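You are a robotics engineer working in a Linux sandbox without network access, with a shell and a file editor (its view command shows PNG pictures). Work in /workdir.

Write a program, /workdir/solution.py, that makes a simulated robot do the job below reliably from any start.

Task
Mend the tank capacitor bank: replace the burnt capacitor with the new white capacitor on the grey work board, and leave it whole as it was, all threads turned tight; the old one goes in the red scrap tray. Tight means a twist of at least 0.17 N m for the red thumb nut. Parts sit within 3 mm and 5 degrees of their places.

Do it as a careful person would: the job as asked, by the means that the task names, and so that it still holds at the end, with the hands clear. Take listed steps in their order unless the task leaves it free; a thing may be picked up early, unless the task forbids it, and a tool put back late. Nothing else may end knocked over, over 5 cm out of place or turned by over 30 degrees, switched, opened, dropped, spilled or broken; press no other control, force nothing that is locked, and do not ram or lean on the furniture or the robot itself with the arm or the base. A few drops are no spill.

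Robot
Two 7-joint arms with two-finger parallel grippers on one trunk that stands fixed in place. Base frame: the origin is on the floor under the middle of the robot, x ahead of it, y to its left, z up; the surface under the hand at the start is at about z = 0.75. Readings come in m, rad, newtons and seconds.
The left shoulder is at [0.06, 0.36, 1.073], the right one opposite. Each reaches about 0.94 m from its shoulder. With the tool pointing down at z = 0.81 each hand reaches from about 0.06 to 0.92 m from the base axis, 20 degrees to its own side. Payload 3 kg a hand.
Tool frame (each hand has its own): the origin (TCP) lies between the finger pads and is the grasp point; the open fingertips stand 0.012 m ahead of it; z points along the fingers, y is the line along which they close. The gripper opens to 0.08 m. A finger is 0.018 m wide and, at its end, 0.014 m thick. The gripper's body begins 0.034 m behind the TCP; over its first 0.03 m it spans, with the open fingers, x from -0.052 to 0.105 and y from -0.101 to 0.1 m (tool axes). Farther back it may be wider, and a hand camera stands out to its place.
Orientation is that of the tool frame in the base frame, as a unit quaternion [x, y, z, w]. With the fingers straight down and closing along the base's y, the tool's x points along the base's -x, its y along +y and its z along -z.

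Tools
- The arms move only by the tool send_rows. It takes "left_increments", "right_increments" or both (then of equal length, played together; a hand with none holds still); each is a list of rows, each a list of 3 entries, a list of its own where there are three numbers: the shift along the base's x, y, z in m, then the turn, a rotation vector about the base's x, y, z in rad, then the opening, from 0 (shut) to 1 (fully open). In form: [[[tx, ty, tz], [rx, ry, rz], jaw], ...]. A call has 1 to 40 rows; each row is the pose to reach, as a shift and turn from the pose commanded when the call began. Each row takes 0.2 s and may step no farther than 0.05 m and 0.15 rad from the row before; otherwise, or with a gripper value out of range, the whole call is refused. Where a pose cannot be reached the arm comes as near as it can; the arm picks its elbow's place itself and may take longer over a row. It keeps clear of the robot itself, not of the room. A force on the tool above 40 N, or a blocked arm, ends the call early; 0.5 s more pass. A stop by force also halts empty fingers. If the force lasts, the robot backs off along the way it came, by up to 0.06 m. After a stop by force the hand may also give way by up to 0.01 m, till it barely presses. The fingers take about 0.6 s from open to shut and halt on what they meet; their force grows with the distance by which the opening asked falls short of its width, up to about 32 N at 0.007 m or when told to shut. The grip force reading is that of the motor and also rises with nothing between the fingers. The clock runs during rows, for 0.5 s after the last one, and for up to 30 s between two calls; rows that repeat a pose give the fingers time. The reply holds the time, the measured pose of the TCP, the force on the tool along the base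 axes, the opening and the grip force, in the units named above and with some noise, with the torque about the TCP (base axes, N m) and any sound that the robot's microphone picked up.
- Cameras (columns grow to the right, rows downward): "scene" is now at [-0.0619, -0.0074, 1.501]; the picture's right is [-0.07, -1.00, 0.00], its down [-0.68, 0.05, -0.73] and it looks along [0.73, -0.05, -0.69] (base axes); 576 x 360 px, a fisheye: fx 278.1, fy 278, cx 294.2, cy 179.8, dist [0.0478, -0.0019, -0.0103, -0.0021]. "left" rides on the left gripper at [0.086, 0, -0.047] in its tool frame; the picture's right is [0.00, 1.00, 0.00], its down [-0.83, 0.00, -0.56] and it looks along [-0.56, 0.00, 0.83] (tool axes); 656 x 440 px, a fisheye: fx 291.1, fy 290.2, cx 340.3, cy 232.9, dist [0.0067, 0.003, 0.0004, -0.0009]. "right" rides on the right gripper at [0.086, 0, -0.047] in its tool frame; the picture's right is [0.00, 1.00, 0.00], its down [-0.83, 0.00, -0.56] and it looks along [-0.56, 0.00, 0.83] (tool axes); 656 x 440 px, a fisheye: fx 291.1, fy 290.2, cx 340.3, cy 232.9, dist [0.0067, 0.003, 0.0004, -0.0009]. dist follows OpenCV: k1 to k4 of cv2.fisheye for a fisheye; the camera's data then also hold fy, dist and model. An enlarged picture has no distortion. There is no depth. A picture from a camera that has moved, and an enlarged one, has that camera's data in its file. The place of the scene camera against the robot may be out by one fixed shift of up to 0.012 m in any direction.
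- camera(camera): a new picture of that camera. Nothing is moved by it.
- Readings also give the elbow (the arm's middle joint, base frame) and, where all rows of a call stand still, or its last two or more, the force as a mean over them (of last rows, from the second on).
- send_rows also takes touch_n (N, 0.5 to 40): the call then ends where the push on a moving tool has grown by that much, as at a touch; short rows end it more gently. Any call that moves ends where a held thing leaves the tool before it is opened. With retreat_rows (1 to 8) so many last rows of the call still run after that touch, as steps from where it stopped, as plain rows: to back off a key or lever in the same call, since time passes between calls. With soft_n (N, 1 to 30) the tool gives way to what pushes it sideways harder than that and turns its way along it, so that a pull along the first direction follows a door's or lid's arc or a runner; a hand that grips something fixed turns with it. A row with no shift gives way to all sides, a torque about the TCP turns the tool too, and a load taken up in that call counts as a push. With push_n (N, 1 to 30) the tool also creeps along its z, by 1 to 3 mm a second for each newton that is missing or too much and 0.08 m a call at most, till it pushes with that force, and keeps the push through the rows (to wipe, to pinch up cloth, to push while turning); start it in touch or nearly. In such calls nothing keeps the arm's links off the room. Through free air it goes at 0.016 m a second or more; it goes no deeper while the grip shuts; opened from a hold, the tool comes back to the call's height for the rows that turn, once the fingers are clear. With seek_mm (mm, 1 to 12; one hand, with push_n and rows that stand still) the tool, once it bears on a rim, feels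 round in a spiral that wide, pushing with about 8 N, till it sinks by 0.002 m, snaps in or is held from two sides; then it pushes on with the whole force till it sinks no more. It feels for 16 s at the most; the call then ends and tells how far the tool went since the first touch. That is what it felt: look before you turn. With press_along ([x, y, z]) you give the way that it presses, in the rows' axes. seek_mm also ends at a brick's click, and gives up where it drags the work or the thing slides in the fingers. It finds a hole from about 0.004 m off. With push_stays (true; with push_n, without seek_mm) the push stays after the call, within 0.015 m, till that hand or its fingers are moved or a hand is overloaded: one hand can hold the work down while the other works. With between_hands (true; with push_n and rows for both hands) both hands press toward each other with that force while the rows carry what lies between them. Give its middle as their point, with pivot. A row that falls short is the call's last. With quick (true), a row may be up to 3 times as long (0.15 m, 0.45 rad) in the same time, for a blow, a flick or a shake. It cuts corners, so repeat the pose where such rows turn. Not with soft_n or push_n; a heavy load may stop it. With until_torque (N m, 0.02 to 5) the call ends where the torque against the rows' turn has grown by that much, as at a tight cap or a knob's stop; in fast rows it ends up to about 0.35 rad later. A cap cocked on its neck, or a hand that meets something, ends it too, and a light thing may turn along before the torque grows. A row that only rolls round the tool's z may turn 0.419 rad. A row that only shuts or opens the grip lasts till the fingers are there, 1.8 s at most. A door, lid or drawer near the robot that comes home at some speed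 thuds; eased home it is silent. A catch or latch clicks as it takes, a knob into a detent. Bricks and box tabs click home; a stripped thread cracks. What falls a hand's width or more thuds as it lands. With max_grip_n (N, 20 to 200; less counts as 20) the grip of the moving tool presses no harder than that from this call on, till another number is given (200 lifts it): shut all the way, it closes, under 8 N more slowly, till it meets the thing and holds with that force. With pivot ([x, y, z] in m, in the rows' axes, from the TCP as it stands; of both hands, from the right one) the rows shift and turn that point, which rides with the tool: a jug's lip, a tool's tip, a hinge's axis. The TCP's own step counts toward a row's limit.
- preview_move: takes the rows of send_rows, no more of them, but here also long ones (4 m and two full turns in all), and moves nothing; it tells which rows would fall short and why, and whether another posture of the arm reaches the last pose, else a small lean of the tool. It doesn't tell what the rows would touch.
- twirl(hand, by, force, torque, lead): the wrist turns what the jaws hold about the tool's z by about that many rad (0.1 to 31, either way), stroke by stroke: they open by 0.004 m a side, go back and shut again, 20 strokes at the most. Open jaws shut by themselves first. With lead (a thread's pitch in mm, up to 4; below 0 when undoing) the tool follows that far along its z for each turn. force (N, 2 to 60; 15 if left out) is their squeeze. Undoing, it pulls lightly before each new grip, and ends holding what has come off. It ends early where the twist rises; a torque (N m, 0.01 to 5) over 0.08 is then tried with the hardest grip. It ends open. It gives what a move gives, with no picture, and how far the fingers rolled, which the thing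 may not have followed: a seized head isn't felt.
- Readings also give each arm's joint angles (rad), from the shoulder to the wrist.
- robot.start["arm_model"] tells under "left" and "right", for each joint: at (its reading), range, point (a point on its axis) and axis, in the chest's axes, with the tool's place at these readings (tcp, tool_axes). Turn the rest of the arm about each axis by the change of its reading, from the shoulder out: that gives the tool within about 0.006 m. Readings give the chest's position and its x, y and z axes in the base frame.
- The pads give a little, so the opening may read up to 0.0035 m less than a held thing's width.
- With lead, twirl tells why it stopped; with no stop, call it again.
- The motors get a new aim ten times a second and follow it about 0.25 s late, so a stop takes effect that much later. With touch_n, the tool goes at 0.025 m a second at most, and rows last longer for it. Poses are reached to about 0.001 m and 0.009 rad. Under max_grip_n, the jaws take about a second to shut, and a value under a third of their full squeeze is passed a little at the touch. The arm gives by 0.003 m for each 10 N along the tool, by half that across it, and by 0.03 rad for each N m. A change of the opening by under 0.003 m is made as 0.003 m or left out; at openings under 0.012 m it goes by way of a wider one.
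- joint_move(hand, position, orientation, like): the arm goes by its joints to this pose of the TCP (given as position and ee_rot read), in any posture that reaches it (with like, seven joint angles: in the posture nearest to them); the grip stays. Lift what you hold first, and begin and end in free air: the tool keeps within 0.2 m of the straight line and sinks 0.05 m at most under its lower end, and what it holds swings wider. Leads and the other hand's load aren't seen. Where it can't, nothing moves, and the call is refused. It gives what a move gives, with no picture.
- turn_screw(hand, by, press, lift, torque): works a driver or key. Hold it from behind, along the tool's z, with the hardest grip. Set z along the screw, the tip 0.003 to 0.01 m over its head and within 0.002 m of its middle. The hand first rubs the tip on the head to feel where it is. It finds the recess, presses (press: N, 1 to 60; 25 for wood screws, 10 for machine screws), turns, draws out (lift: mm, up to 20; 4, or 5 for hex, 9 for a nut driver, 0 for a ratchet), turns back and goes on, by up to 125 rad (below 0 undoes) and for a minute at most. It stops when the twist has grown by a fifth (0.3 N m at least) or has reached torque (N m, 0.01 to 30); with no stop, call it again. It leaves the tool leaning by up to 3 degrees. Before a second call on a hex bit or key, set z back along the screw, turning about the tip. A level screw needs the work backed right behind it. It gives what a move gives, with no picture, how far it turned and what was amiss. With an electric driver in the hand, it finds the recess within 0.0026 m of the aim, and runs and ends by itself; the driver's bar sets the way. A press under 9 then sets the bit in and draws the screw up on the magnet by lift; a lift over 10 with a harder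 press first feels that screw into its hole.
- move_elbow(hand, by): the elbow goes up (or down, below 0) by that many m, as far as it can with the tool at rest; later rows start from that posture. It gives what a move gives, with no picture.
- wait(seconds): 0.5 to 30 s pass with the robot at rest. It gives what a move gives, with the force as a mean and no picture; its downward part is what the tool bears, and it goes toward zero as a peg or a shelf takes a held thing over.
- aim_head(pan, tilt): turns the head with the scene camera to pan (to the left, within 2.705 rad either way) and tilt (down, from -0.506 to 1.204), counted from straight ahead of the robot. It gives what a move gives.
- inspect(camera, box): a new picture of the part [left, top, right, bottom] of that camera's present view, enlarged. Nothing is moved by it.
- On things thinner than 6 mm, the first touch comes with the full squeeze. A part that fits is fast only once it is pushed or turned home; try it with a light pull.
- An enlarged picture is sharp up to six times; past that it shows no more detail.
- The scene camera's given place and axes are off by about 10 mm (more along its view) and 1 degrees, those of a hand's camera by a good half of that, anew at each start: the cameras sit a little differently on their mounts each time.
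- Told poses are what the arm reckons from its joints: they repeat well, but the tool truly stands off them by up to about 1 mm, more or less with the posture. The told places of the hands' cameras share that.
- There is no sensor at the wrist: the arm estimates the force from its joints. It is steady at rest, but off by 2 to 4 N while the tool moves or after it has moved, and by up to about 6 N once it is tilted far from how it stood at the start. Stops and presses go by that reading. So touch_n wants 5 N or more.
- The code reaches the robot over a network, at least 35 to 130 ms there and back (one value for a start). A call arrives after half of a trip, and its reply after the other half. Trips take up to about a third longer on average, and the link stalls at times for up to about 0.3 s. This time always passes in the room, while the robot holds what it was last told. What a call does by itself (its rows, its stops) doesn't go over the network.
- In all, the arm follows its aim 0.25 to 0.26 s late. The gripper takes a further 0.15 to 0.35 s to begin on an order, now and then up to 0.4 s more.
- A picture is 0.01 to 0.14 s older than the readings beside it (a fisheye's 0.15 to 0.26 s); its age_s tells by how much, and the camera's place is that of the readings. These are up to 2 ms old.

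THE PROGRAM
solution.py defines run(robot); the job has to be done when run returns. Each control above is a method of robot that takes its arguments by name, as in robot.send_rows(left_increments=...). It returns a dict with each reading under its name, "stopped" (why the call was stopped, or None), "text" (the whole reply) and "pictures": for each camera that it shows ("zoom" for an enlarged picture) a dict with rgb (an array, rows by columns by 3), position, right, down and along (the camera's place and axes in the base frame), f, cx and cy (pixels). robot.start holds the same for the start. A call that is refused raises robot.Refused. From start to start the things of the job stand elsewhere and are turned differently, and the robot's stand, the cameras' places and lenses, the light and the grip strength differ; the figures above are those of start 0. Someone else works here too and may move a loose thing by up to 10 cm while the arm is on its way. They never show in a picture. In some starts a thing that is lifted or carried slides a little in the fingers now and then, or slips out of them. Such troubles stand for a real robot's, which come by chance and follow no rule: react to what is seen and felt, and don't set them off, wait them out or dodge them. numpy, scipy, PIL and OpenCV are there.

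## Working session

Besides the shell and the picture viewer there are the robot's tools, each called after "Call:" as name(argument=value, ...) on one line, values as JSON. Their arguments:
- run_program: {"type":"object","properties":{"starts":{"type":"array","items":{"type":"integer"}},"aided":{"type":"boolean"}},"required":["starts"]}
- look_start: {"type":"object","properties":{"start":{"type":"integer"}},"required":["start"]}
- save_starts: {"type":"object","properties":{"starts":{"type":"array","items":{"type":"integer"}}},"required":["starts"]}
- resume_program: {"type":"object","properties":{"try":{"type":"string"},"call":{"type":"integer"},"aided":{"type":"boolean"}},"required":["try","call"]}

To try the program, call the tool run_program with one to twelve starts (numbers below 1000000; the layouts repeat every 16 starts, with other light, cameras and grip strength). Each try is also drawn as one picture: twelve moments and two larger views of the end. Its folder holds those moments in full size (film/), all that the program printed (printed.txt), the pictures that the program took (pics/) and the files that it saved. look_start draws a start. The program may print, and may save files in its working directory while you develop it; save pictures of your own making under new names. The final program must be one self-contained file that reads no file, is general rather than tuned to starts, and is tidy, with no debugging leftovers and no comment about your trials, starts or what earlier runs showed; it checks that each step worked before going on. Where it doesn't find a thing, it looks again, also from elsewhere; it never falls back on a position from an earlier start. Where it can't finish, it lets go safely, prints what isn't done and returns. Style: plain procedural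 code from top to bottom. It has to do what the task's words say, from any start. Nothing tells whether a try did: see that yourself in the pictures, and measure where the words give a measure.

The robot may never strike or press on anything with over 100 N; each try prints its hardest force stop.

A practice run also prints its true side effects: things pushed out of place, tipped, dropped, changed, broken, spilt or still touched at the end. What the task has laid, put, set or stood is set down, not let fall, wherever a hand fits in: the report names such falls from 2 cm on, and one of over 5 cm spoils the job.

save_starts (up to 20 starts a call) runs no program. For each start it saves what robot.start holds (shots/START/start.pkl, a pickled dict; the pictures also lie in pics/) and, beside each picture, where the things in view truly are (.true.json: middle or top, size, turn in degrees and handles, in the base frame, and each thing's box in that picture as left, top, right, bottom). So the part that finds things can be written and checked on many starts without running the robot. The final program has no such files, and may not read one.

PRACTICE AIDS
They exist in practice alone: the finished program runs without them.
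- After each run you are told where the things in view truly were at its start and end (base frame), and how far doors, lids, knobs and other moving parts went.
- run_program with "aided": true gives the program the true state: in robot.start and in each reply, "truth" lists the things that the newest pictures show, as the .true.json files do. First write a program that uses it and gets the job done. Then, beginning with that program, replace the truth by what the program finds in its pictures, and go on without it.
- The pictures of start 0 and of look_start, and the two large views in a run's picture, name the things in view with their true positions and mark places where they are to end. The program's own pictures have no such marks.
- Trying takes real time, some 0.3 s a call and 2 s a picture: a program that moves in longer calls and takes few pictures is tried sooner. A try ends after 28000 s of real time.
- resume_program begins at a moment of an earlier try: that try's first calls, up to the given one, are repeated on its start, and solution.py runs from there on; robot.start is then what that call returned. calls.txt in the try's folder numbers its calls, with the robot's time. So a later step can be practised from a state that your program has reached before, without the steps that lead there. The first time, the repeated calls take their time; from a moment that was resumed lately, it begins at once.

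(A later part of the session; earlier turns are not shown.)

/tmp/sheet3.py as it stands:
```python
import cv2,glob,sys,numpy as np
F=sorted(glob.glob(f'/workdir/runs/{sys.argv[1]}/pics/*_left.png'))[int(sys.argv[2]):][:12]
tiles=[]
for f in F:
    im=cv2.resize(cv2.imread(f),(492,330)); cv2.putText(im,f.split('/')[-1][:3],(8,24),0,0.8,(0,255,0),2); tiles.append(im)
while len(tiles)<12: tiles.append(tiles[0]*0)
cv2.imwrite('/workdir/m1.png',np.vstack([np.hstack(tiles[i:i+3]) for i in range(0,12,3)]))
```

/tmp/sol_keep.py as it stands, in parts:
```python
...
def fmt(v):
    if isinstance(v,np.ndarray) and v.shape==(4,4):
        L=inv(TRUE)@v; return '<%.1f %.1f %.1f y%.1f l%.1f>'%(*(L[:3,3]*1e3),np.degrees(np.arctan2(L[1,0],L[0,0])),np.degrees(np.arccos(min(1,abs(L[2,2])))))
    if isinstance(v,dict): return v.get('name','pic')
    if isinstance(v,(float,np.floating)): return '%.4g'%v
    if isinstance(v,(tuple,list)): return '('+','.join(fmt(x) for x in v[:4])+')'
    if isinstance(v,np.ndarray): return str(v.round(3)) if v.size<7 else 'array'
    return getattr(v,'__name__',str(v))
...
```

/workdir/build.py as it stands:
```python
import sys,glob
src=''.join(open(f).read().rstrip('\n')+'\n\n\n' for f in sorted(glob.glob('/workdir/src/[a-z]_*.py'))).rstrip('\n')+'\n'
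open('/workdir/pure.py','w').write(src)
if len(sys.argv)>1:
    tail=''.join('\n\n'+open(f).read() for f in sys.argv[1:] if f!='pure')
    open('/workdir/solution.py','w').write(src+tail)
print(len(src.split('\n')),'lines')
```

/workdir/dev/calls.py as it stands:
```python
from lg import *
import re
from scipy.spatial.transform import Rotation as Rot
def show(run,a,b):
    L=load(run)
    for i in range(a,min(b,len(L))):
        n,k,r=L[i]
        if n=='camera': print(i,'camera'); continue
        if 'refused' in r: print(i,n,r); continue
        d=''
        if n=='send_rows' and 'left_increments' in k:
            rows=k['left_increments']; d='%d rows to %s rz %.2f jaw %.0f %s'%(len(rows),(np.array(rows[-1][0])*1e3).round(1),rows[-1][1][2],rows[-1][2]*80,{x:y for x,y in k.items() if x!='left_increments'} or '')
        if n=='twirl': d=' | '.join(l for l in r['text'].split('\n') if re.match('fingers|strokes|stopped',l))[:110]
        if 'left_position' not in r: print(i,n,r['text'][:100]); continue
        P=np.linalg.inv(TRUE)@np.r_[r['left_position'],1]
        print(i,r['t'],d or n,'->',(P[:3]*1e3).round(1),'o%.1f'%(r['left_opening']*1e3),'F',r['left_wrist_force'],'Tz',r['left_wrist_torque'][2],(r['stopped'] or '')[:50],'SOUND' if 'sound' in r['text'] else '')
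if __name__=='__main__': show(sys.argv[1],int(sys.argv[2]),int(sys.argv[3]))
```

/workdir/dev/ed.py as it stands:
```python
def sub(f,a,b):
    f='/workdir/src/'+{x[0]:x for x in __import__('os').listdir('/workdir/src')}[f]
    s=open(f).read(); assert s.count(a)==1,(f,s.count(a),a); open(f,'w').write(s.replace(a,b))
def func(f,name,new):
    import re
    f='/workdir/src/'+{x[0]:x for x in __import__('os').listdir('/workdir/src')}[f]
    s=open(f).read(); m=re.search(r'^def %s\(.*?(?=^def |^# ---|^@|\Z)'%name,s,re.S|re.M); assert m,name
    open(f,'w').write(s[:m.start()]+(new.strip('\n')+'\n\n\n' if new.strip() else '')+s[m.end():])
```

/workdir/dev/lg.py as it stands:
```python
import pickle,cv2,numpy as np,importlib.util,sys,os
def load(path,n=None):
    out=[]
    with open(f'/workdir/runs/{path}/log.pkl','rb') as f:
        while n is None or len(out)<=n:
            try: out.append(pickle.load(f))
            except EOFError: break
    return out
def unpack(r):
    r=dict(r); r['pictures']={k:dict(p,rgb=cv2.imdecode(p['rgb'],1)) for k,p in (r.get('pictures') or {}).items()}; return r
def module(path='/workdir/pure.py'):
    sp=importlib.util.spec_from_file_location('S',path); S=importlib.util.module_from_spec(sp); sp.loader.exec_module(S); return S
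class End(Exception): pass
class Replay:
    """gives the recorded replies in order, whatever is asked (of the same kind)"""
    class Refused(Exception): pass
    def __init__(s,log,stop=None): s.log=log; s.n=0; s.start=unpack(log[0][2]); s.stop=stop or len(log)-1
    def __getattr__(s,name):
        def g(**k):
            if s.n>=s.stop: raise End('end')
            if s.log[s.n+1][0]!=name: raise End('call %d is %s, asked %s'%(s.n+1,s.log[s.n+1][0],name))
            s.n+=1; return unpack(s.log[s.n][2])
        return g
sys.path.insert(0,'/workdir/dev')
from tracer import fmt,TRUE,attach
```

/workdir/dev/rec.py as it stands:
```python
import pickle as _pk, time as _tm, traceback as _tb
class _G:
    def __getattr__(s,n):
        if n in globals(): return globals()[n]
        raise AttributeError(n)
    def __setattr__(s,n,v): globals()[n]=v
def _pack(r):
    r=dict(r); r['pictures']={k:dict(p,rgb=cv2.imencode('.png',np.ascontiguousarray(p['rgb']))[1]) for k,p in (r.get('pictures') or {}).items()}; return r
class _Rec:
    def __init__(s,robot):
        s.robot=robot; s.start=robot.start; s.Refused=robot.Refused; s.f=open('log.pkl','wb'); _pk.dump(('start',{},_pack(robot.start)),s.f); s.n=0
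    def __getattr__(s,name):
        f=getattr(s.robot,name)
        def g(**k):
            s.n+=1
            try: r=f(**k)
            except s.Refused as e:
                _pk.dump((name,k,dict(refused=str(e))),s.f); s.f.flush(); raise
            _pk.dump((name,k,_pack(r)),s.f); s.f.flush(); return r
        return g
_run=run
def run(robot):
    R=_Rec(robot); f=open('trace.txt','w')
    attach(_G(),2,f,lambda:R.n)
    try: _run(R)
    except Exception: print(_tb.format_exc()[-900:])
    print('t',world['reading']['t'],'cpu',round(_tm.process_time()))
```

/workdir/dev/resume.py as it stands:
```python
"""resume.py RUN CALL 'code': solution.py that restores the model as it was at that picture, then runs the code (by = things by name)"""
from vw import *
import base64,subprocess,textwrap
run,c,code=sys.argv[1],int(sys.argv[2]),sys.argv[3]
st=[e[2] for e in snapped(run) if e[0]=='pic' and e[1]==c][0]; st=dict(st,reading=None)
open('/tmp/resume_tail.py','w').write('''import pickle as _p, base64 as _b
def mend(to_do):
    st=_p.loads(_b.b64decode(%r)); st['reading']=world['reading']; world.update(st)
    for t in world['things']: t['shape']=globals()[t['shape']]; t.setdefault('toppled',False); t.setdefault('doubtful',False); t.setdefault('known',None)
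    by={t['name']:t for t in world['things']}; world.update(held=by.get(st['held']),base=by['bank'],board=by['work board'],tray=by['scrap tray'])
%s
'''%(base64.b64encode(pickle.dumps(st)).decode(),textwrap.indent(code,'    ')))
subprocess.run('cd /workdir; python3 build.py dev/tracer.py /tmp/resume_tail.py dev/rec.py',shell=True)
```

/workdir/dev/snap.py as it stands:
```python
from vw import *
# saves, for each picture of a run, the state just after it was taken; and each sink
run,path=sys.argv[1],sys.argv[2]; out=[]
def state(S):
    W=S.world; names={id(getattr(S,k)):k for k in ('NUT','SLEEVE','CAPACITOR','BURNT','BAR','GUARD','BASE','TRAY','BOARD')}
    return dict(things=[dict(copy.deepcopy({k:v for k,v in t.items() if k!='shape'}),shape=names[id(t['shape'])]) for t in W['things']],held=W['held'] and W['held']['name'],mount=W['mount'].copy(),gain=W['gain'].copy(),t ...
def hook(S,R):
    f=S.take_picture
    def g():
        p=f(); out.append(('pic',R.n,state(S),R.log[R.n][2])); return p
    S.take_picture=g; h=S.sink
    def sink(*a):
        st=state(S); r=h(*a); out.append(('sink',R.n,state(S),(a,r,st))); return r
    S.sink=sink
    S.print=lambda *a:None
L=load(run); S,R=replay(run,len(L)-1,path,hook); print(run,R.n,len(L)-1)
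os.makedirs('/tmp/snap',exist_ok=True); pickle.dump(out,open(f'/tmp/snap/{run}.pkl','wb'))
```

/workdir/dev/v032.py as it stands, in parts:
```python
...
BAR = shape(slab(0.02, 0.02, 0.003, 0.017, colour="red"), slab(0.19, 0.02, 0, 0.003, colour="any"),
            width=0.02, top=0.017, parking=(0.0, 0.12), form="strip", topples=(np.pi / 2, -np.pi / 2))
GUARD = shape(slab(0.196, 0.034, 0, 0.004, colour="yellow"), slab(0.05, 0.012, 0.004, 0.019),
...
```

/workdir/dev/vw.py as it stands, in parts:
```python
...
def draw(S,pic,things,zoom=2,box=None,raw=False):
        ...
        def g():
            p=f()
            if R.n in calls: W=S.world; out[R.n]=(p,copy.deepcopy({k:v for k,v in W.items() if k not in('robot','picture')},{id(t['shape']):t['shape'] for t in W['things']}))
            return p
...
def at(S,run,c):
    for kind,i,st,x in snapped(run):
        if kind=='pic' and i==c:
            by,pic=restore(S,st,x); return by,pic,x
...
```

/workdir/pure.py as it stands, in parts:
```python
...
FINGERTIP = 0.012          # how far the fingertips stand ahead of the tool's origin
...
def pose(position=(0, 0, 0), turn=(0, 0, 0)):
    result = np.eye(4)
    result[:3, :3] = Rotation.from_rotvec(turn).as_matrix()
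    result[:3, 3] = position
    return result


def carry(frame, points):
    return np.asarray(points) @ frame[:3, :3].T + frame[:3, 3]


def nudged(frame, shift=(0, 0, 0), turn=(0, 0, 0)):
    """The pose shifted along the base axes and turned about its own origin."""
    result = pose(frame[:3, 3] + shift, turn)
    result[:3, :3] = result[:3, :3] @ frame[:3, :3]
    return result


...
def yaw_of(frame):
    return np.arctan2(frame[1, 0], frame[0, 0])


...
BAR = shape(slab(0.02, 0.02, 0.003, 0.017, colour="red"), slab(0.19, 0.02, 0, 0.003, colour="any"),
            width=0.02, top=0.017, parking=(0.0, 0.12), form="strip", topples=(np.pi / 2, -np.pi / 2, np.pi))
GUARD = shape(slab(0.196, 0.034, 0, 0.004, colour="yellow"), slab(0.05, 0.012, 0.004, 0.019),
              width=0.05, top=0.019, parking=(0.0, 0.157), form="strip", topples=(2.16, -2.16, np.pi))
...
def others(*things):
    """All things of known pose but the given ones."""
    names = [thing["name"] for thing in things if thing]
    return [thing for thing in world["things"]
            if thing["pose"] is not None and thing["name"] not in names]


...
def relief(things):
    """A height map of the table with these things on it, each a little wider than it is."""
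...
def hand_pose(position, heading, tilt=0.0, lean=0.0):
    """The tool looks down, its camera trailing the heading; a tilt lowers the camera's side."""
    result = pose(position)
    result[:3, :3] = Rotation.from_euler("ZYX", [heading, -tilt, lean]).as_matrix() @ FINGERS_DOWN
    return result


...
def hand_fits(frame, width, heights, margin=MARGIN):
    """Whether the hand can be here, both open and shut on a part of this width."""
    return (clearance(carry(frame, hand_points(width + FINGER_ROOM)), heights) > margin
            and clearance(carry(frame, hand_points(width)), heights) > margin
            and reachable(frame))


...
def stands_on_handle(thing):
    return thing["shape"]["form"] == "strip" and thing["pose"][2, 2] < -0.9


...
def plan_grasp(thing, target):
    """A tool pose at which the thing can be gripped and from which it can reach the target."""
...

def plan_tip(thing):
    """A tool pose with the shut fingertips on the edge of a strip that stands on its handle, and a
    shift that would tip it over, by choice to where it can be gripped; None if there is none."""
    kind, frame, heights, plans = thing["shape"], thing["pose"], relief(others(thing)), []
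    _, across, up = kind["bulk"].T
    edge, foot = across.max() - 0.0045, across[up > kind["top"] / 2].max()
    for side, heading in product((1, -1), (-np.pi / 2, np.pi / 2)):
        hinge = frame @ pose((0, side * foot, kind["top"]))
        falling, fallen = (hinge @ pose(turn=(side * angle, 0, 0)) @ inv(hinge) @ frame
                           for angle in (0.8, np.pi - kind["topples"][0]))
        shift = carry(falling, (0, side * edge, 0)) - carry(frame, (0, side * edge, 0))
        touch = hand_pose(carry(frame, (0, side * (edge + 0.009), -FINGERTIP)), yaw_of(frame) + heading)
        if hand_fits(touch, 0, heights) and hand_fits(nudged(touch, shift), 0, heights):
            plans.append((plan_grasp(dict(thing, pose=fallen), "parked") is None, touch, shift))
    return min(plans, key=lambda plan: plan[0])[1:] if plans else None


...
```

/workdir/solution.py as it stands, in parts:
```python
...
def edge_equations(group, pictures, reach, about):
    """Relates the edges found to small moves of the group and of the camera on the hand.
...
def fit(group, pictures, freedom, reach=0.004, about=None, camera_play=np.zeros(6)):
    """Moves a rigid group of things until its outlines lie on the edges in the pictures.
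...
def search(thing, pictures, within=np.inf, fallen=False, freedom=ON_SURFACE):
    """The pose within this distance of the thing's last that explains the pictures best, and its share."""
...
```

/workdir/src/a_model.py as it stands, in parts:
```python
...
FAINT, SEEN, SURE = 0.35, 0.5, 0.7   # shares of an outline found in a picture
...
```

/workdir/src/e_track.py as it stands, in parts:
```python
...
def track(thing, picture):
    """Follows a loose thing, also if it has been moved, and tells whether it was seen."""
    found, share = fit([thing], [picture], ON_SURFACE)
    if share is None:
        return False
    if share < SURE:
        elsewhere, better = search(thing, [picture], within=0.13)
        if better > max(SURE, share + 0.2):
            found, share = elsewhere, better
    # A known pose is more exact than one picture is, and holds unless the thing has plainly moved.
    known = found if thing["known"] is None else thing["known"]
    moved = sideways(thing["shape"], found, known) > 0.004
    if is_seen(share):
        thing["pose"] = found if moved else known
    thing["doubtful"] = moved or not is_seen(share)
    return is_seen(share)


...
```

View /workdir/m.png

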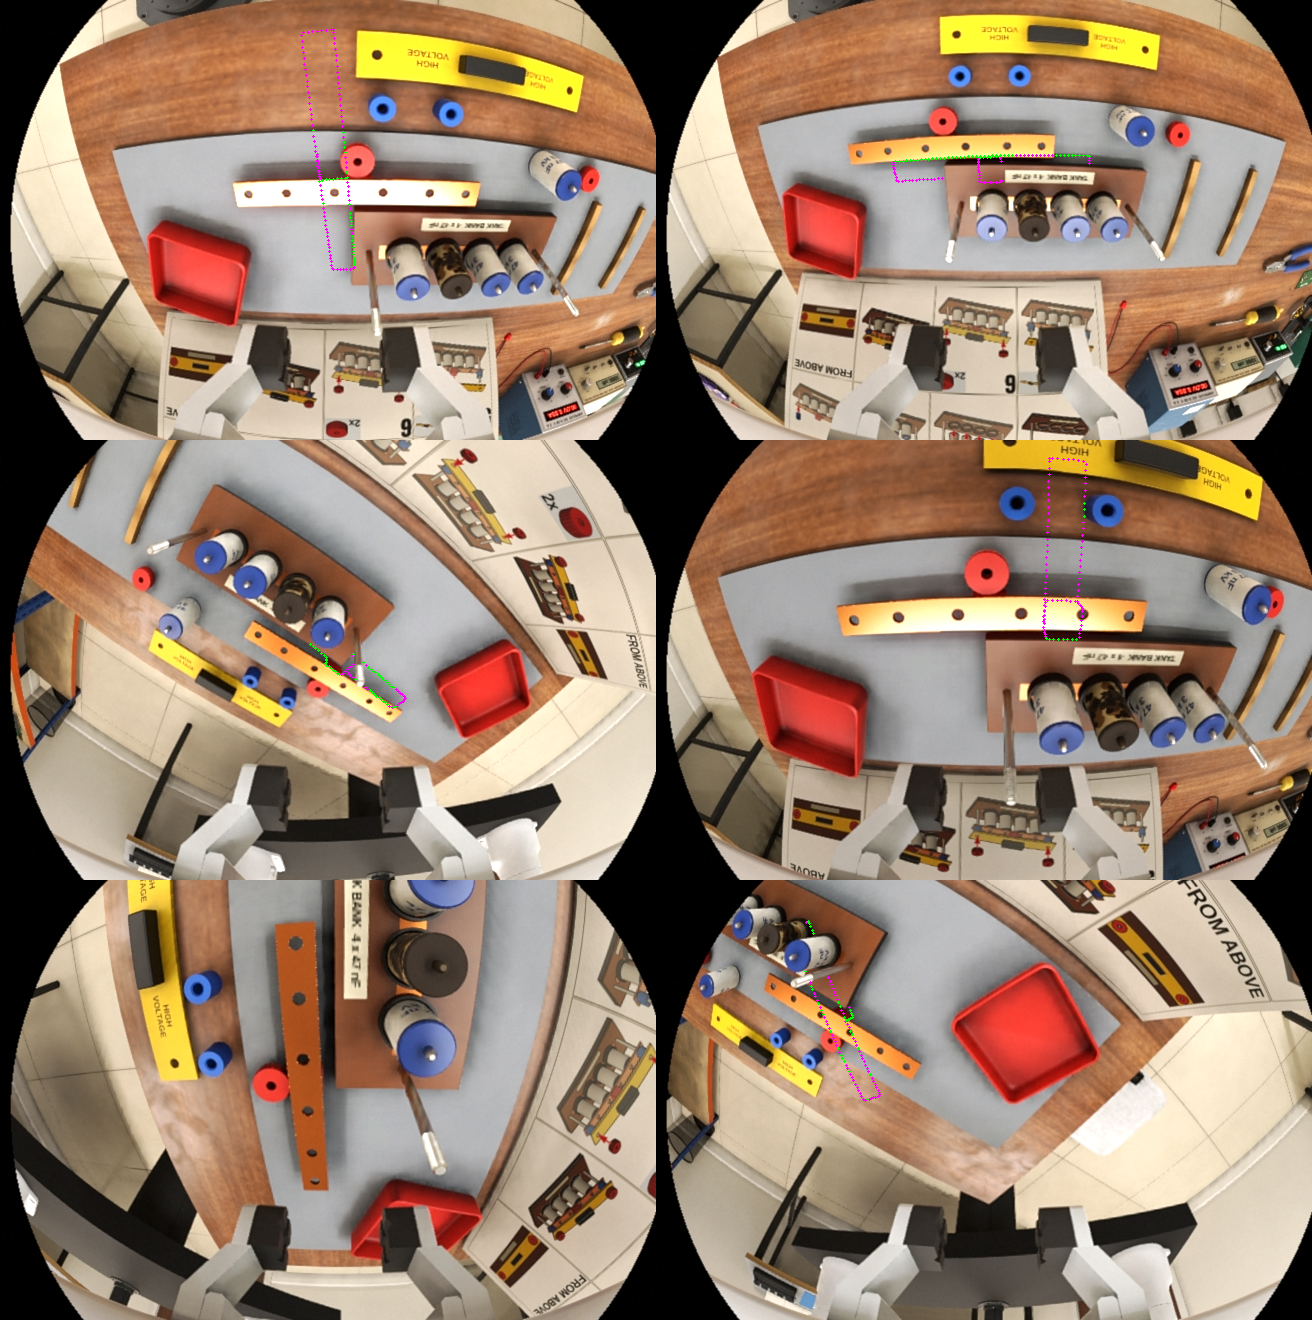

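```bash
cd /workdir && python3 - <<'E'
exec(open('/workdir/dev/ed.py').read())
sub('a','''topples=(np.pi / 2, -np.pi / 2, np.pi))''','''topples=(np.pi / 2, -np.pi / 2))''')
sub('d','''    return thing["shape"]["form"] == "strip" and thing["pose"][2, 2] < -0.9''','''    return thing["shape"] is GUARD and thing["pose"][2, 2] < -0.9''')
func('d','plan_tip','''
def plan_tip(guard):
    """A tool pose with the shut fingertips on an edge of the guard as it stands on its handle, and a
    shift that would tip it over, by choice to where it can be gripped; None if there is none."""
    frame, heights, plans = guard["pose"], relief(others(guard)), []
    for side, heading in product((1, -1), (-np.pi / 2, np.pi / 2)):
        hinge, edge = frame @ pose((0, side * 0.006, GUARD["top"])), np.array([0, side * 0.0125, 0])
        falling, fallen = (hinge @ pose(turn=(side * angle, 0, 0)) @ inv(hinge) @ frame
                           for angle in (0.7, np.pi - GUARD["topples"][0]))
        touch = hand_pose(carry(frame, edge + (0, side * 0.009, -FINGERTIP)), yaw_of(frame) + heading)
        shift = carry(falling, edge) - carry(frame, edge)
        if hand_fits(touch, 0, heights) and hand_fits(nudged(touch, shift), 0, heights):
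            plans.append((plan_grasp(dict(guard, pose=fallen), "parked") is None, touch, shift))
    return min(plans, key=lambda plan: plan[0])[1:] if plans else None
''')
E
python3 build.py dev/tracer.py dev/rec.py; cp pure.py dev/v035.py; awk 'length>110' pure.py; sed -n 85,104p runs/034_start98/calls.txt | tr '\n' ';'
```

```text
1585 lines
85 209.2 s camera;86 229.6 s send_rows;87 229.6 s camera;88 233.2 s send_rows;89 233.2 s camera;90 238.9 s send_rows;91 238.9 s camera;92 240.2 s send_rows;93 242.7 s send_rows;94 244.3 s send_rows;95 245.6 s send_rows;96 246.8 s send_rows;97 248.8 s wait;98 250.4 s send_rows;99 250.4 s camera;100 253.7 s send_rows;101 253.7 s camera;102 257.3 s send_rows;103 257.4 s camera;104 276.5 s send_rows;
```

Call:
run_program(starts=[98], aided=true)

```text
start 98: the program ran to its end; ended at 735 s after 343 calls; force stops 0; side effects: none; picture: runs/035_start98/film.png
truly, at the start (base frame, m): white capacitor middle [0.802, 0.095, 0.796], turned -135.0 degrees; white capacitor middle [0.776, 0.069, 0.796], turned -135.0 degrees; white capacitor middle [0.667, -0.073, 0.782], turned 123.0 degrees; white capacitor middle [0.725, 0.019, 0.796], turned -135.0 degrees; copper bus bar middle [0.764, 0.057, 0.824], turned -135.0 degrees; blue spacer sleeve middle [0.704, -0.003, 0.828], turned -135.0 degrees; yellow guard middle [0.764, 0.057, 0.846], turned -135.0 degrees; red thumb nut middle [0.823, 0.116, 0.847], turned -135.0 degrees; red thumb nut middle [0.704, -0.003, 0.847], turned -135.0 degrees; burnt capacitor middle [0.751, 0.044, 0.796], turned -135.0 degrees; red scrap tray top [0.559, -0.099, 0.76], turned -135.0 degrees; red scrap tray middle [0.559, -0.099, 0.77], turned -135.0 degrees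; tank bank leaflet middle [0.827, -0.183, 0.883], turned -135.0 degrees; capacitor bank base middle [0.764, 0.057, 0.806], turned -135.0 degrees; grey work board middle [0.764, 0.057, 0.758], turned -135.0 degrees; gate transformer board middle [0.838, -0.444, 0.764], turned 40.0 degrees
truly, at the end (base frame, m): white capacitor middle [0.799, 0.096, 0.796], turned -136.0 degrees; white capacitor middle [0.773, 0.07, 0.796], turned -136.0 degrees; white capacitor middle [0.748, 0.045, 0.796], turned 77.0 degrees; white capacitor middle [0.723, 0.02, 0.796], turned -135.0 degrees; copper bus bar middle [0.761, 0.058, 0.824], turned -135.0 degrees; blue spacer sleeve middle [0.82, 0.116, 0.828], turned 150.0 degrees; blue spacer sleeve middle [0.701, -0.001, 0.828], turned -162.0 degrees; yellow guard middle [0.76, 0.058, 0.846], turned -136.0 degrees; red thumb nut middle [0.82, 0.117, 0.847], turned 98.0 degrees; red thumb nut middle [0.701, -0.001, 0.847], turned 91.0 degrees; burnt capacitor middle [0.559, -0.1, 0.786], turned 165.0 degrees; red scrap tray top [0.559, -0.1, 0.76], turned -135.0 degrees; capacitor bank base middle [0.761, 0.058, 0.806], turned -135.0 degrees; grey work board middle [0.764, 0.056, 0.758], turned -135.0 degrees; tank bank leaflet middle [0.827, -0.183, 0.883], turned -135.0 degrees; red scrap tray middle [0.559, -0.1, 0.77], turned -135.0 degrees
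truly, parts that move: bench supply current limit knob turns from 0 (shut) to 270 (open) degrees: 135 at the start, 135 to 135 on the way, 135 at the end
The bank is mended.
t 734.9 cpu 16
```

```bash
cd /workdir/dev && python3 snap.py 035_start98 /workdir/dev/v035.py && grep -n "guard" ../runs/035_start98/trace.txt | head -5 | cut -c1-150
```

```text
035_start98 343 343
3:  19.8 11    survey_bank guard (nut 1,nut 2) = (pic,pic,pic,pic) <-0.8 -1.0 0.0 y0.1 l0.0> mount [ 5.7  4.8  3.1  3.8 -0.8 -6.1] share 0.9476 gain [
32: 186.8 69 > transfer guard parked
34: 189.5 71    aim plan_grasp guard parked 0.05 = <-0.7 -1.8 99.1 y89.9 l0.0> 
35: 197.3 75    lift guard = None grip [-0.2 -0.  17.1]
37: 200.6 77    aim plan_release guard parked 0.016 = <-1.2 156.3 11.2 y90.2 l0.1> 
```

```bash
cd /workdir/dev && python3 resume.py 035_start98 71 'g=by["guard"]; g["pose"]=world["board"]["pose"]@pose((0,0.13,0.05)); g["place"]="held"; world["opening"]=0.062
find(g)
transfer(g,"parked")
print("parked",fmt(g["pose"]))
transfer(g,g["seat"])'
```

```text
1585 lines
```

Call:
resume_program(try="034_start98", call=97, aided=true)

```text
start 98: the program ran to its end; ended at 746 s after 195 calls; force stops 0; side effects: none; picture: runs/036_start98/film.png
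truly, at the start (base frame, m): white capacitor middle [0.802, 0.095, 0.796], turned -135.0 degrees; white capacitor middle [0.776, 0.069, 0.796], turned -135.0 degrees; white capacitor middle [0.667, -0.073, 0.782], turned 123.0 degrees; white capacitor middle [0.725, 0.019, 0.796], turned -135.0 degrees; copper bus bar middle [0.764, 0.057, 0.824], turned -135.0 degrees; blue spacer sleeve middle [0.704, -0.003, 0.828], turned -135.0 degrees; yellow guard middle [0.764, 0.057, 0.846], turned -135.0 degrees; red thumb nut middle [0.823, 0.116, 0.847], turned -135.0 degrees; red thumb nut middle [0.704, -0.003, 0.847], turned -135.0 degrees; burnt capacitor middle [0.751, 0.044, 0.796], turned -135.0 degrees; red scrap tray top [0.559, -0.099, 0.76], turned -135.0 degrees; red scrap tray middle [0.559, -0.099, 0.77], turned -135.0 degrees; tank bank leaflet middle [0.827, -0.183, 0.883], turned -135.0 degrees; capacitor bank base middle [0.764, 0.057, 0.806], turned -135.0 degrees; grey work board middle [0.764, 0.057, 0.758], turned -135.0 degrees; gate transformer board middle [0.838, -0.444, 0.764], turned 40.0 degrees
truly, at the end (base frame, m): white capacitor middle [0.802, 0.093, 0.796], turned -136.0 degrees; white capacitor middle [0.777, 0.068, 0.796], turned -136.0 degrees; white capacitor middle [0.667, -0.073, 0.782], turned 123.0 degrees; white capacitor middle [0.725, 0.018, 0.796], turned -136.0 degrees; copper bus bar middle [0.764, 0.055, 0.824], turned -136.0 degrees; blue spacer sleeve middle [0.824, 0.115, 0.828], turned -136.0 degrees; blue spacer sleeve middle [0.704, -0.003, 0.828], turned -136.0 degrees; yellow guard middle [0.668, 0.163, 0.761], turned -147.0 degrees; red thumb nut middle [0.774, 0.178, 0.762], turned 88.0 degrees; red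 thumb nut middle [0.638, 0.043, 0.762], turned 146.0 degrees; burnt capacitor middle [0.751, 0.043, 0.796], turned -136.0 degrees; red scrap tray top [0.559, -0.099, 0.76], turned -135.0 degrees; capacitor bank base middle [0.764, 0.056, 0.806], turned -136.0 degrees; grey work board middle [0.764, 0.057, 0.758], turned -135.0 degrees; red scrap tray middle [0.559, -0.099, 0.77], turned -135.0 degrees; tank bank leaflet middle [0.827, -0.183, 0.883], turned -135.0 degrees
Looking for the guard again: there was no room for the fingers round it.
Looking for the guard again: the fingers did not close on it.
Looking for the guard again: the fingers did not close on it.
Looking for the guard again: the fingers did not close on it.
Looking for the guard again: the fingers did not close on it.
Looking for the guard again: the fingers did not close on it.
Looking for the guard again: the fingers did not close on it.
Looking for the guard again: the fingers did not close on it.
Looking for the guard again: the fingers did not close on it.
Looking for the guard again: the fingers did not close on it.
Stopped: the guard does not go where it belongs. Not done: taking the bank apart, putting the burnt capacitor in the tray, fitting the new capacitor, putting the bank together, tightening the nuts.
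t 745.9 cpu 254
```

```bash
cd /workdir && head -40 runs/036_start98/trace.txt | cut -c1-170; python3 dev/calls.py 036_start98 1 45 | cut -c1-200; cat > dev/t103.py <<'E'
from lg import *
L=load(sys.argv[1]); last=None
for i,(n,k,r) in enumerate(L):
    if n=='camera':
        T=r['truth']; T=T['things'] if isinstance(T,dict) else T
        s=[(t['centre'],t['yaw'],t.get('tilt')) for t in T if sys.argv[2] in t['name']]
        if s!=last: print(i,s)
        last=s
E
cd dev; python3 t103.py 036_start98 guard; python3 /tmp/sheet3.py 036_start98 0
```

```text
 248.8 0 > find guard
 250.6 2    search guard (pic) = (<7.2 142.3 13.6 y-12.0 l0.0>,1) 
 258.1 6    search guard (pic,pic) 0.06 = (<7.1 142.8 13.6 y-11.9 l0.0>,1) 
 258.1 6    search guard (pic,pic) 0.06 = (<7.0 143.1 11.0 y-11.9 l2.7>,1) 
 258.1 6    examine guard <7.2 142.3 13.6 y-12.0 l0.0> = True <7.1 142.8 13.6 y-11.9 l0.0> loose
 258.1 6 > transfer guard parked
 258.1 6    aim plan_grasp guard parked 0.05 = None 
 258.1 6    aim plan_grasp guard parked 0.05 = None 
 258.1 6 > make_room guard
 258.1 10 > drag guard <2.6 121.7 25.6 y78.1 l0.0> [ 0.006 -0.009 -0.009]
 283.4 12    sink 0.7816 0.008 = -0.0086 F[-1.7, 0.5, -0.1]
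 287.3 16 > find guard
 290.9 18    search guard (pic) = (<6.7 134.4 11.0 y-11.9 l56.2>,1) 
 298.4 22    search guard (pic,pic) 0.06 = (<5.0 134.0 11.0 y-11.9 l56.2>,1) 
 298.4 22    search guard (pic,pic) 0.06 = (<5.8 137.6 9.8 y-11.8 l56.5>,1) 
 298.4 22    examine guard <6.7 134.4 11.0 y-11.9 l56.2> = True <5.0 134.0 11.0 y-11.9 l56.2> loose
 323.9 26    search nut 2 (pic,pic) 0.06 = (<92.0 77.0 0.6 y-134.6 l0.0>,1) 
 323.9 26    search nut 2 (pic,pic) 0.06 = (<92.1 77.2 1.3 y-133.9 l0.2>,1) 
 323.9 26    examine nut 2 <92.3 77.2 0.6 y-137.8 l0.0> = True <92.0 77.0 0.6 y-134.6 l0.0> loose
 330.0 30    search guard (pic) = (<-2.5 81.0 -5.4 y-11.4 l0.0>,0.7429) 
 330.0 30    track guard = True <-2.5 81.0 -5.4 y-11.4 l0.0> 0.1546
 332.5 32    search guard (pic) = (<10.0 141.3 -5.4 y-11.9 l0.0>,0.3026) 
 332.5 32    track guard = False <-2.5 81.0 -5.4 y-11.4 l0.0> 0
 332.5 32    aim plan_grasp guard parked 0.05 = <-2.5 81.0 14.8 y78.6 l0.0> 
 341.1 38 > find guard
 344.9 40    search guard (pic) = (<5.5 133.5 11.0 y-11.9 l56.2>,1) 
 352.7 44    search guard (pic,pic) 0.06 = (<5.0 133.9 11.0 y-11.9 l56.2>,1) 
 352.7 44    search guard (pic,pic) 0.06 = (<5.8 137.5 9.8 y-11.9 l56.5>,1) 
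 352.7 44    examine guard <5.5 133.5 11.0 y-11.9 l56.2> = True <5.0 133.9 11.0 y-11.9 l56.2> loose
 378.7 48    search nut 1 (pic,pic) 0.06 = (<-99.4 77.8 0.6 y-77.9 l0.0>,1) 
 378.7 48    search nut 1 (pic,pic) 0.06 = (<-99.0 78.2 1.4 y-77.6 l2.4>,1) 
 378.7 48    examine nut 1 <-100.7 77.6 0.6 y-76.2 l0.0> = True <-99.4 77.8 0.6 y-77.9 l0.0> loose
 384.8 52    search guard (pic) = (<-16.7 82.4 -5.4 y-12.0 l0.0>,0.7616) 
 384.8 52    track guard = True <-16.7 82.4 -5.4 y-12.0 l0.0> 0.1333
 387.3 54    search guard (pic) = (<5.3 142.1 -5.4 y-12.0 l0.0>,0.3026) 
 387.3 54    track guard = False <-16.7 82.4 -5.4 y-12.0 l0.0> 0
 387.3 54    aim plan_grasp guard parked 0.05 = <-16.7 82.4 14.8 y78.0 l0.0> 
 396.1 60 > find guard
 399.9 62    search guard (pic) = (<5.4 133.5 11.0 y-11.9 l56.2>,1) 
 407.5 66    search guard (pic,pic) 0.06 = (<4.9 133.9 11.0 y-11.9 l56.2>,1) 
1 250.6 6 rows to [  4.7 -16.  104.4] rz 0.21 jaw 62  -> [ -1.1 128.8 165.3] o61.7 F [-0.4, 1.6, -1.5] Tz 0.03  
2 camera
3 254.5 4 rows to [ -3.7  15.5 -40.7] rz 0.00 jaw 62  -> [  7.6 142.3 124.3] o61.7 F [-1.1, 0.1, 0.1] Tz 0.03  
4 camera
5 258.1 15 rows to [-0.2 -0.2  0.3] rz -1.58 jaw 62  -> [  7.4 142.1 124.7] o61.7 F [0.5, 1.0, -1.0] Tz 0.05  
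6 camera
7 preview_move every row is in reach
8 preview_move every row is in reach
9 preview_move every row is in reach
10 preview_move every row is in reach
11 280.9 13 rows to [ 11.  -17.7 -79.1] rz 1.36 jaw 0  -> [  2.6 121.7  45.6] o0.0 F [-1.3, 1.3, 0.0] Tz 0.14  
12 283.4 10 rows to [  0.   0. -28.] rz -0.00 jaw 0 {'touch_n': 7} -> [  1.9 121.8  17. ] o0.0 F [-1.7, 0.5, -0.1] Tz 0.18  
13 284.8 4 rows to [ 0.   0.  38.6] rz 0.00 jaw 0  -> [  2.3 122.   55.8] o0.0 F [-1.8, 0.9, 0.0] Tz -0.02  
14 286.1 1 rows to [0. 0. 0.] rz 0.00 jaw 62  -> [  2.3 121.9  55.7] o62.0 F [-1.7, 0.7, 0.0] Tz -0.03  
15 287.3 3 rows to [ 0.  0. 30.] rz 0.00 jaw 62  -> [  2.3 122.   86.4] o62.0 F [-0.5, 0.6, 0.7] Tz 0.23  
16 289.3 wait -> [  2.2 122.1  86.2] o62.0 F [-0.5, 0.7, 0.4] Tz 0.23  
17 290.9 5 rows to [-11.2  18.1  78.2] rz 0.21 jaw 62  -> [  7.4 143.  164. ] o62.0 F [-0.9, 0.7, -0.2] Tz 0.18  
18 camera
19 294.8 4 rows to [  5.7  -6.6 -39.4] rz -0.00 jaw 62  -> [  5.9 134.4 124.2] o62.0 F [-0.4, 2.0, -1.0] Tz 0.14  
20 camera
21 298.4 15 rows to [0.6 0.6 0.4] rz -1.57 jaw 62  -> [  7.1 134.1 124.7] o62.0 F [-0.2, 0.9, 0.4] Tz 0.15  
22 camera
23 320.3 15 rows to [ 1.005e+02  2.000e+01 -1.000e-01] rz 1.56 jaw 62  -> [ 92.6  77.  125. ] o62.0 F [-2.2, 0.9, -1.0] Tz -0.07  
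24 camera
25 323.9 15 rows to [-0.3 -0.  -0.4] rz -1.57 jaw 62  -> [ 92.   77.4 124.4] o62.0 F [-1.4, 1.3, -1.9] Tz 0.17  
26 camera
27 preview_move every row is in reach
28 preview_move every row is in reach
29 330.0 16 rows to [-112.4   -4.8  -40.5] rz 1.33 jaw 62  -> [  9.4 153.4  84.2] o62.0 F [0.7, 0.0, -0.2] Tz 0.08  
30 camera
31 332.5 6 rows to [ 42.8 -59.6  -9.6] rz 0.01 jaw 62  -> [-2.4 81.3 74.9] o62.0 F [0.2, 1.2, 0.0] Tz 0.03  
32 camera
33 334.5 3 rows to [  0.2  -0.3 -30.1] rz 0.00 jaw 62  -> [-2.4 81.3 44.7] o62.0 F [0.0, 1.1, 0.0] Tz 0.07  
34 337.1 10 rows to [  0.    0.  -29.9] rz 0.00 jaw 62 {'touch_n': 7} -> [-2.7 80.6 14.6] o62.0 F [0.4, 0.8, 1.3] Tz 0.14  
35 338.8 1 rows to [0. 0. 0.] rz 0.00 jaw 0  -> [-2.8 80.7 14.6] o0.0 F [0.7, 0.6, 1.3] Tz 0.14  
36 340.0 1 rows to [0. 0. 0.] rz 0.00 jaw 62  -> [-2.7 80.6 14.6] o62.3 F [0.6, 0.7, 1.3] Tz 0.14  
37 341.1 3 rows to [ 0.  0. 30.] rz 0.00 jaw 62  -> [-2.3 80.8 45. ] o62.3 F [-1.2, 1.2, -0.7] Tz 0.08  
38 343.2 wait -> [-2.3 80.8 44.8] o62.3 F [-0.9, 1.1, -0.6] Tz 0.09  
39 344.9 6 rows to [ -0.3  -0.  119.6] rz 0.20 jaw 62  -> [ -2.6  80.8 164.5] o62.3 F [-1.4, 0.5, -1.0] Tz 0.05  
40 camera
41 349.1 4 rows to [-31.5  43.  -39.9] rz -0.00 jaw 62  -> [  4.9 133.9 123.9] o62.3 F [-0.3, 0.3, 0.4] Tz 0.1  
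42 camera
43 352.7 15 rows to [0.7 0.1 0.7] rz -1.57 jaw 62  -> [  5.8 133.2 124.9] o62.3 F [-0.3, 1.5, 0.3] Tz 0.15  
44 camera
2 [([0.667, 0.164, 0.759], -147.0, 180)]
18 [([0.668, 0.163, 0.761], -147.0, 124)]
```

View /workdir/m1.png

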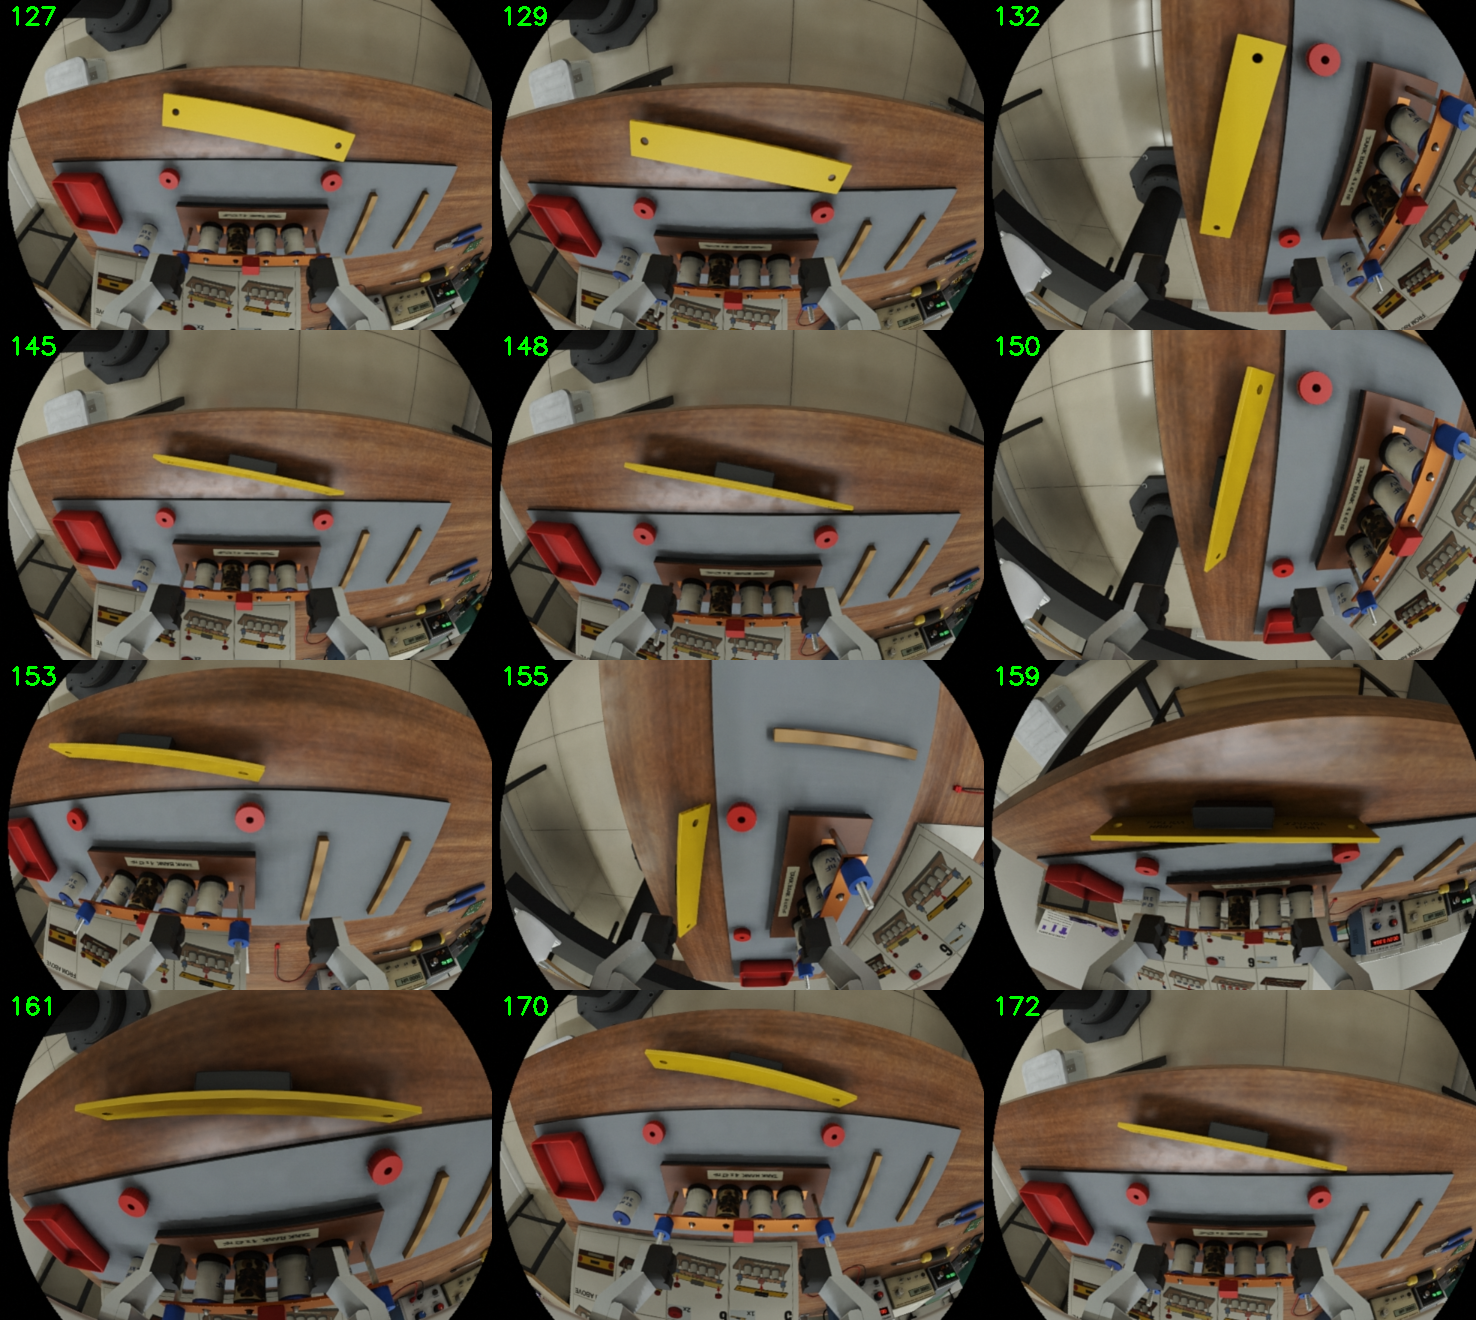

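```bash
cd /workdir/dev && cp ../solution.py /tmp/res036.py && python3 - <<'E'
src=open('/tmp/res036.py').read()
pure=open('/workdir/dev/v035.py').read()
open('/tmp/v036.py','w').write(pure+'\n\n'+open('/tmp/resume_tail.py').read())
E
python3 snap.py 036_start98 /tmp/v036.py; cat > t104.py <<'E'
from vw import *
S=module(); S.arm_agrees=lambda f:True
by,pic,x=at(S,'036_start98',30); g=by['guard']
print(fmt(g['pose']))
f,sh=S.fit([g],[pic],S.ON_SURFACE); print(fmt(f),sh)
print(S.edge_equations([g],[pic],0.0015,g['pose'])[2])
e,b=S.search(g,[pic],within=0.13)
ims=[draw(S,pic,[dict(g,pose=p)],zoom=2,box=(60,140,600,330)) for p in (g['pose'],f,e)]
cv2.imwrite('/workdir/m.png',np.vstack(ims))
E
python3 t104.py
```

```text
036_start98 195 195
<5.0 134.0 11.0 y-11.9 l56.2>
<5.6 133.7 11.0 y-11.8 l56.2> 0.4044326102278957
0.4044326102278957
```

View /workdir/m.png

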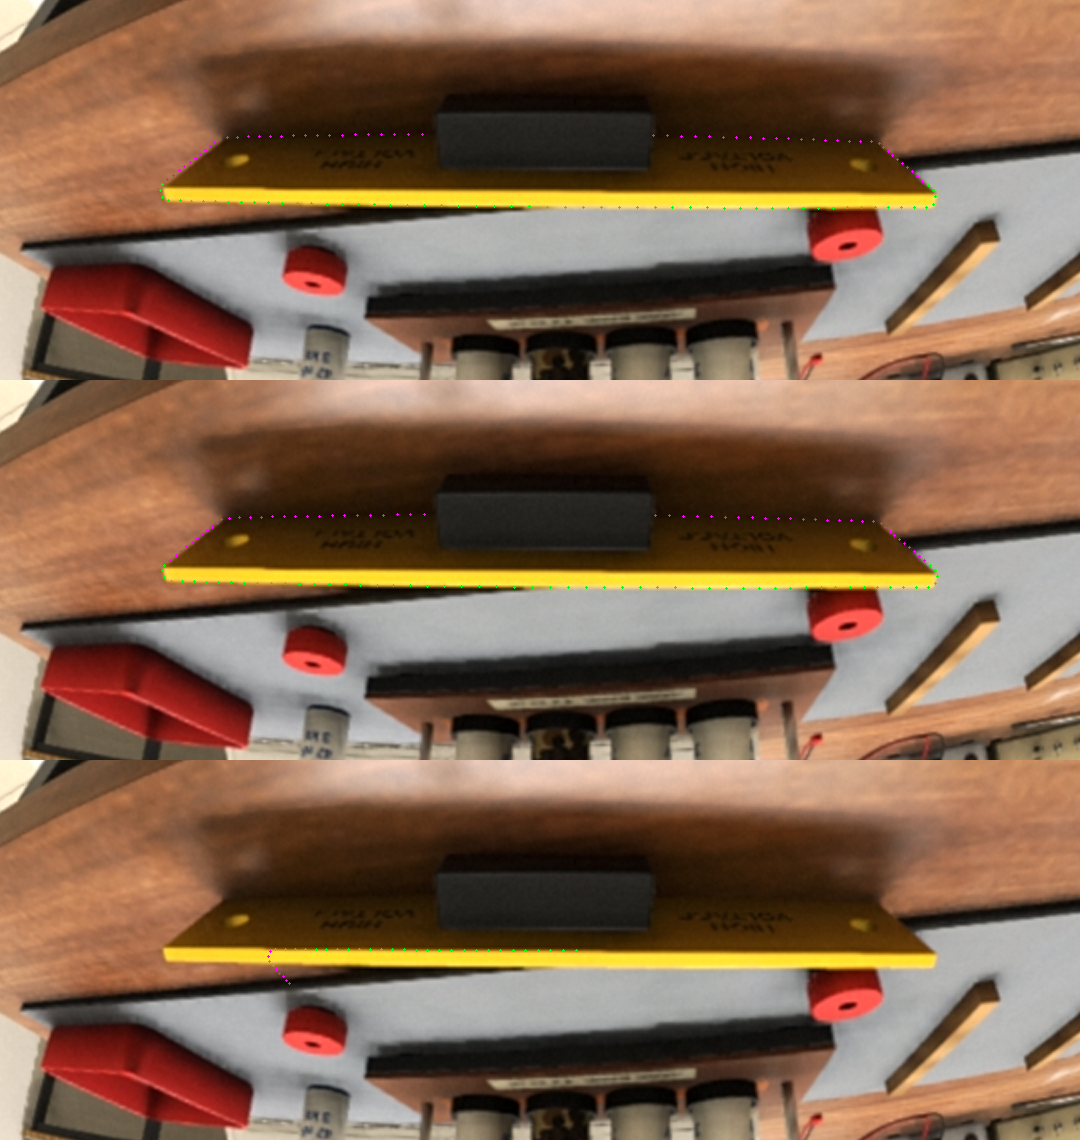

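```bash
cd /workdir && python3 - <<'E'
exec(open('/workdir/dev/ed.py').read())
sub('e','''    if share < SURE:
        elsewhere, better''','''    if share < SURE and not thing["toppled"]:
        elsewhere, better''')
E
python3 build.py; cd dev; python3 resume.py 035_start98 71 'g=by["guard"]; g["pose"]=world["board"]["pose"]@pose((0,0.13,0.05)); g["place"]="held"; world["opening"]=0.062
find(g)
transfer(g,"parked")
print("parked",fmt(g["pose"]))
transfer(g,g["seat"])'
```

```text
1585 lines
1585 lines
```

Call:
resume_program(try="034_start98", call=97, aided=true)

```text
start 98: the program ran to its end; ended at 402 s after 68 calls; force stops 0; side effects: none; picture: runs/037_start98/film.png
truly, at the start (base frame, m): white capacitor middle [0.802, 0.095, 0.796], turned -135.0 degrees; white capacitor middle [0.776, 0.069, 0.796], turned -135.0 degrees; white capacitor middle [0.667, -0.073, 0.782], turned 123.0 degrees; white capacitor middle [0.725, 0.019, 0.796], turned -135.0 degrees; copper bus bar middle [0.764, 0.057, 0.824], turned -135.0 degrees; blue spacer sleeve middle [0.704, -0.003, 0.828], turned -135.0 degrees; yellow guard middle [0.764, 0.057, 0.846], turned -135.0 degrees; red thumb nut middle [0.823, 0.116, 0.847], turned -135.0 degrees; red thumb nut middle [0.704, -0.003, 0.847], turned -135.0 degrees; burnt capacitor middle [0.751, 0.044, 0.796], turned -135.0 degrees; red scrap tray top [0.559, -0.099, 0.76], turned -135.0 degrees; red scrap tray middle [0.559, -0.099, 0.77], turned -135.0 degrees; tank bank leaflet middle [0.827, -0.183, 0.883], turned -135.0 degrees; capacitor bank base middle [0.764, 0.057, 0.806], turned -135.0 degrees; grey work board middle [0.764, 0.057, 0.758], turned -135.0 degrees; gate transformer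 board middle [0.838, -0.444, 0.764], turned 40.0 degrees
truly, at the end (base frame, m): white capacitor middle [0.802, 0.093, 0.796], turned -136.0 degrees; white capacitor middle [0.777, 0.068, 0.796], turned -136.0 degrees; white capacitor middle [0.667, -0.073, 0.782], turned 123.0 degrees; white capacitor middle [0.725, 0.018, 0.796], turned -136.0 degrees; copper bus bar middle [0.764, 0.055, 0.824], turned -136.0 degrees; blue spacer sleeve middle [0.824, 0.115, 0.828], turned -136.0 degrees; blue spacer sleeve middle [0.704, -0.003, 0.828], turned -136.0 degrees; yellow guard middle [0.764, 0.056, 0.846], turned -136.0 degrees; red thumb nut middle [0.774, 0.178, 0.762], turned 88.0 degrees; red thumb nut middle [0.638, 0.043, 0.762], turned 146.0 degrees; burnt capacitor middle [0.751, 0.043, 0.796], turned -136.0 degrees; red scrap tray top [0.559, -0.099, 0.76], turned -135.0 degrees; capacitor bank base middle [0.764, 0.056, 0.806], turned -136.0 degrees; grey work board middle [0.764, 0.057, 0.758], turned -135.0 degrees; tank bank leaflet middle [0.827, -0.183, 0.883], turned -135.0 degrees; supply lead plug middle [0.98, 0.032, 0.753], turned -135.0 degrees
Looking for the guard again: there was no room for the fingers round it.
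parked <-210.1 122.2 -5.4 y-0.2 l0.0>
The bank is mended.
t 401.5 cpu 69
```

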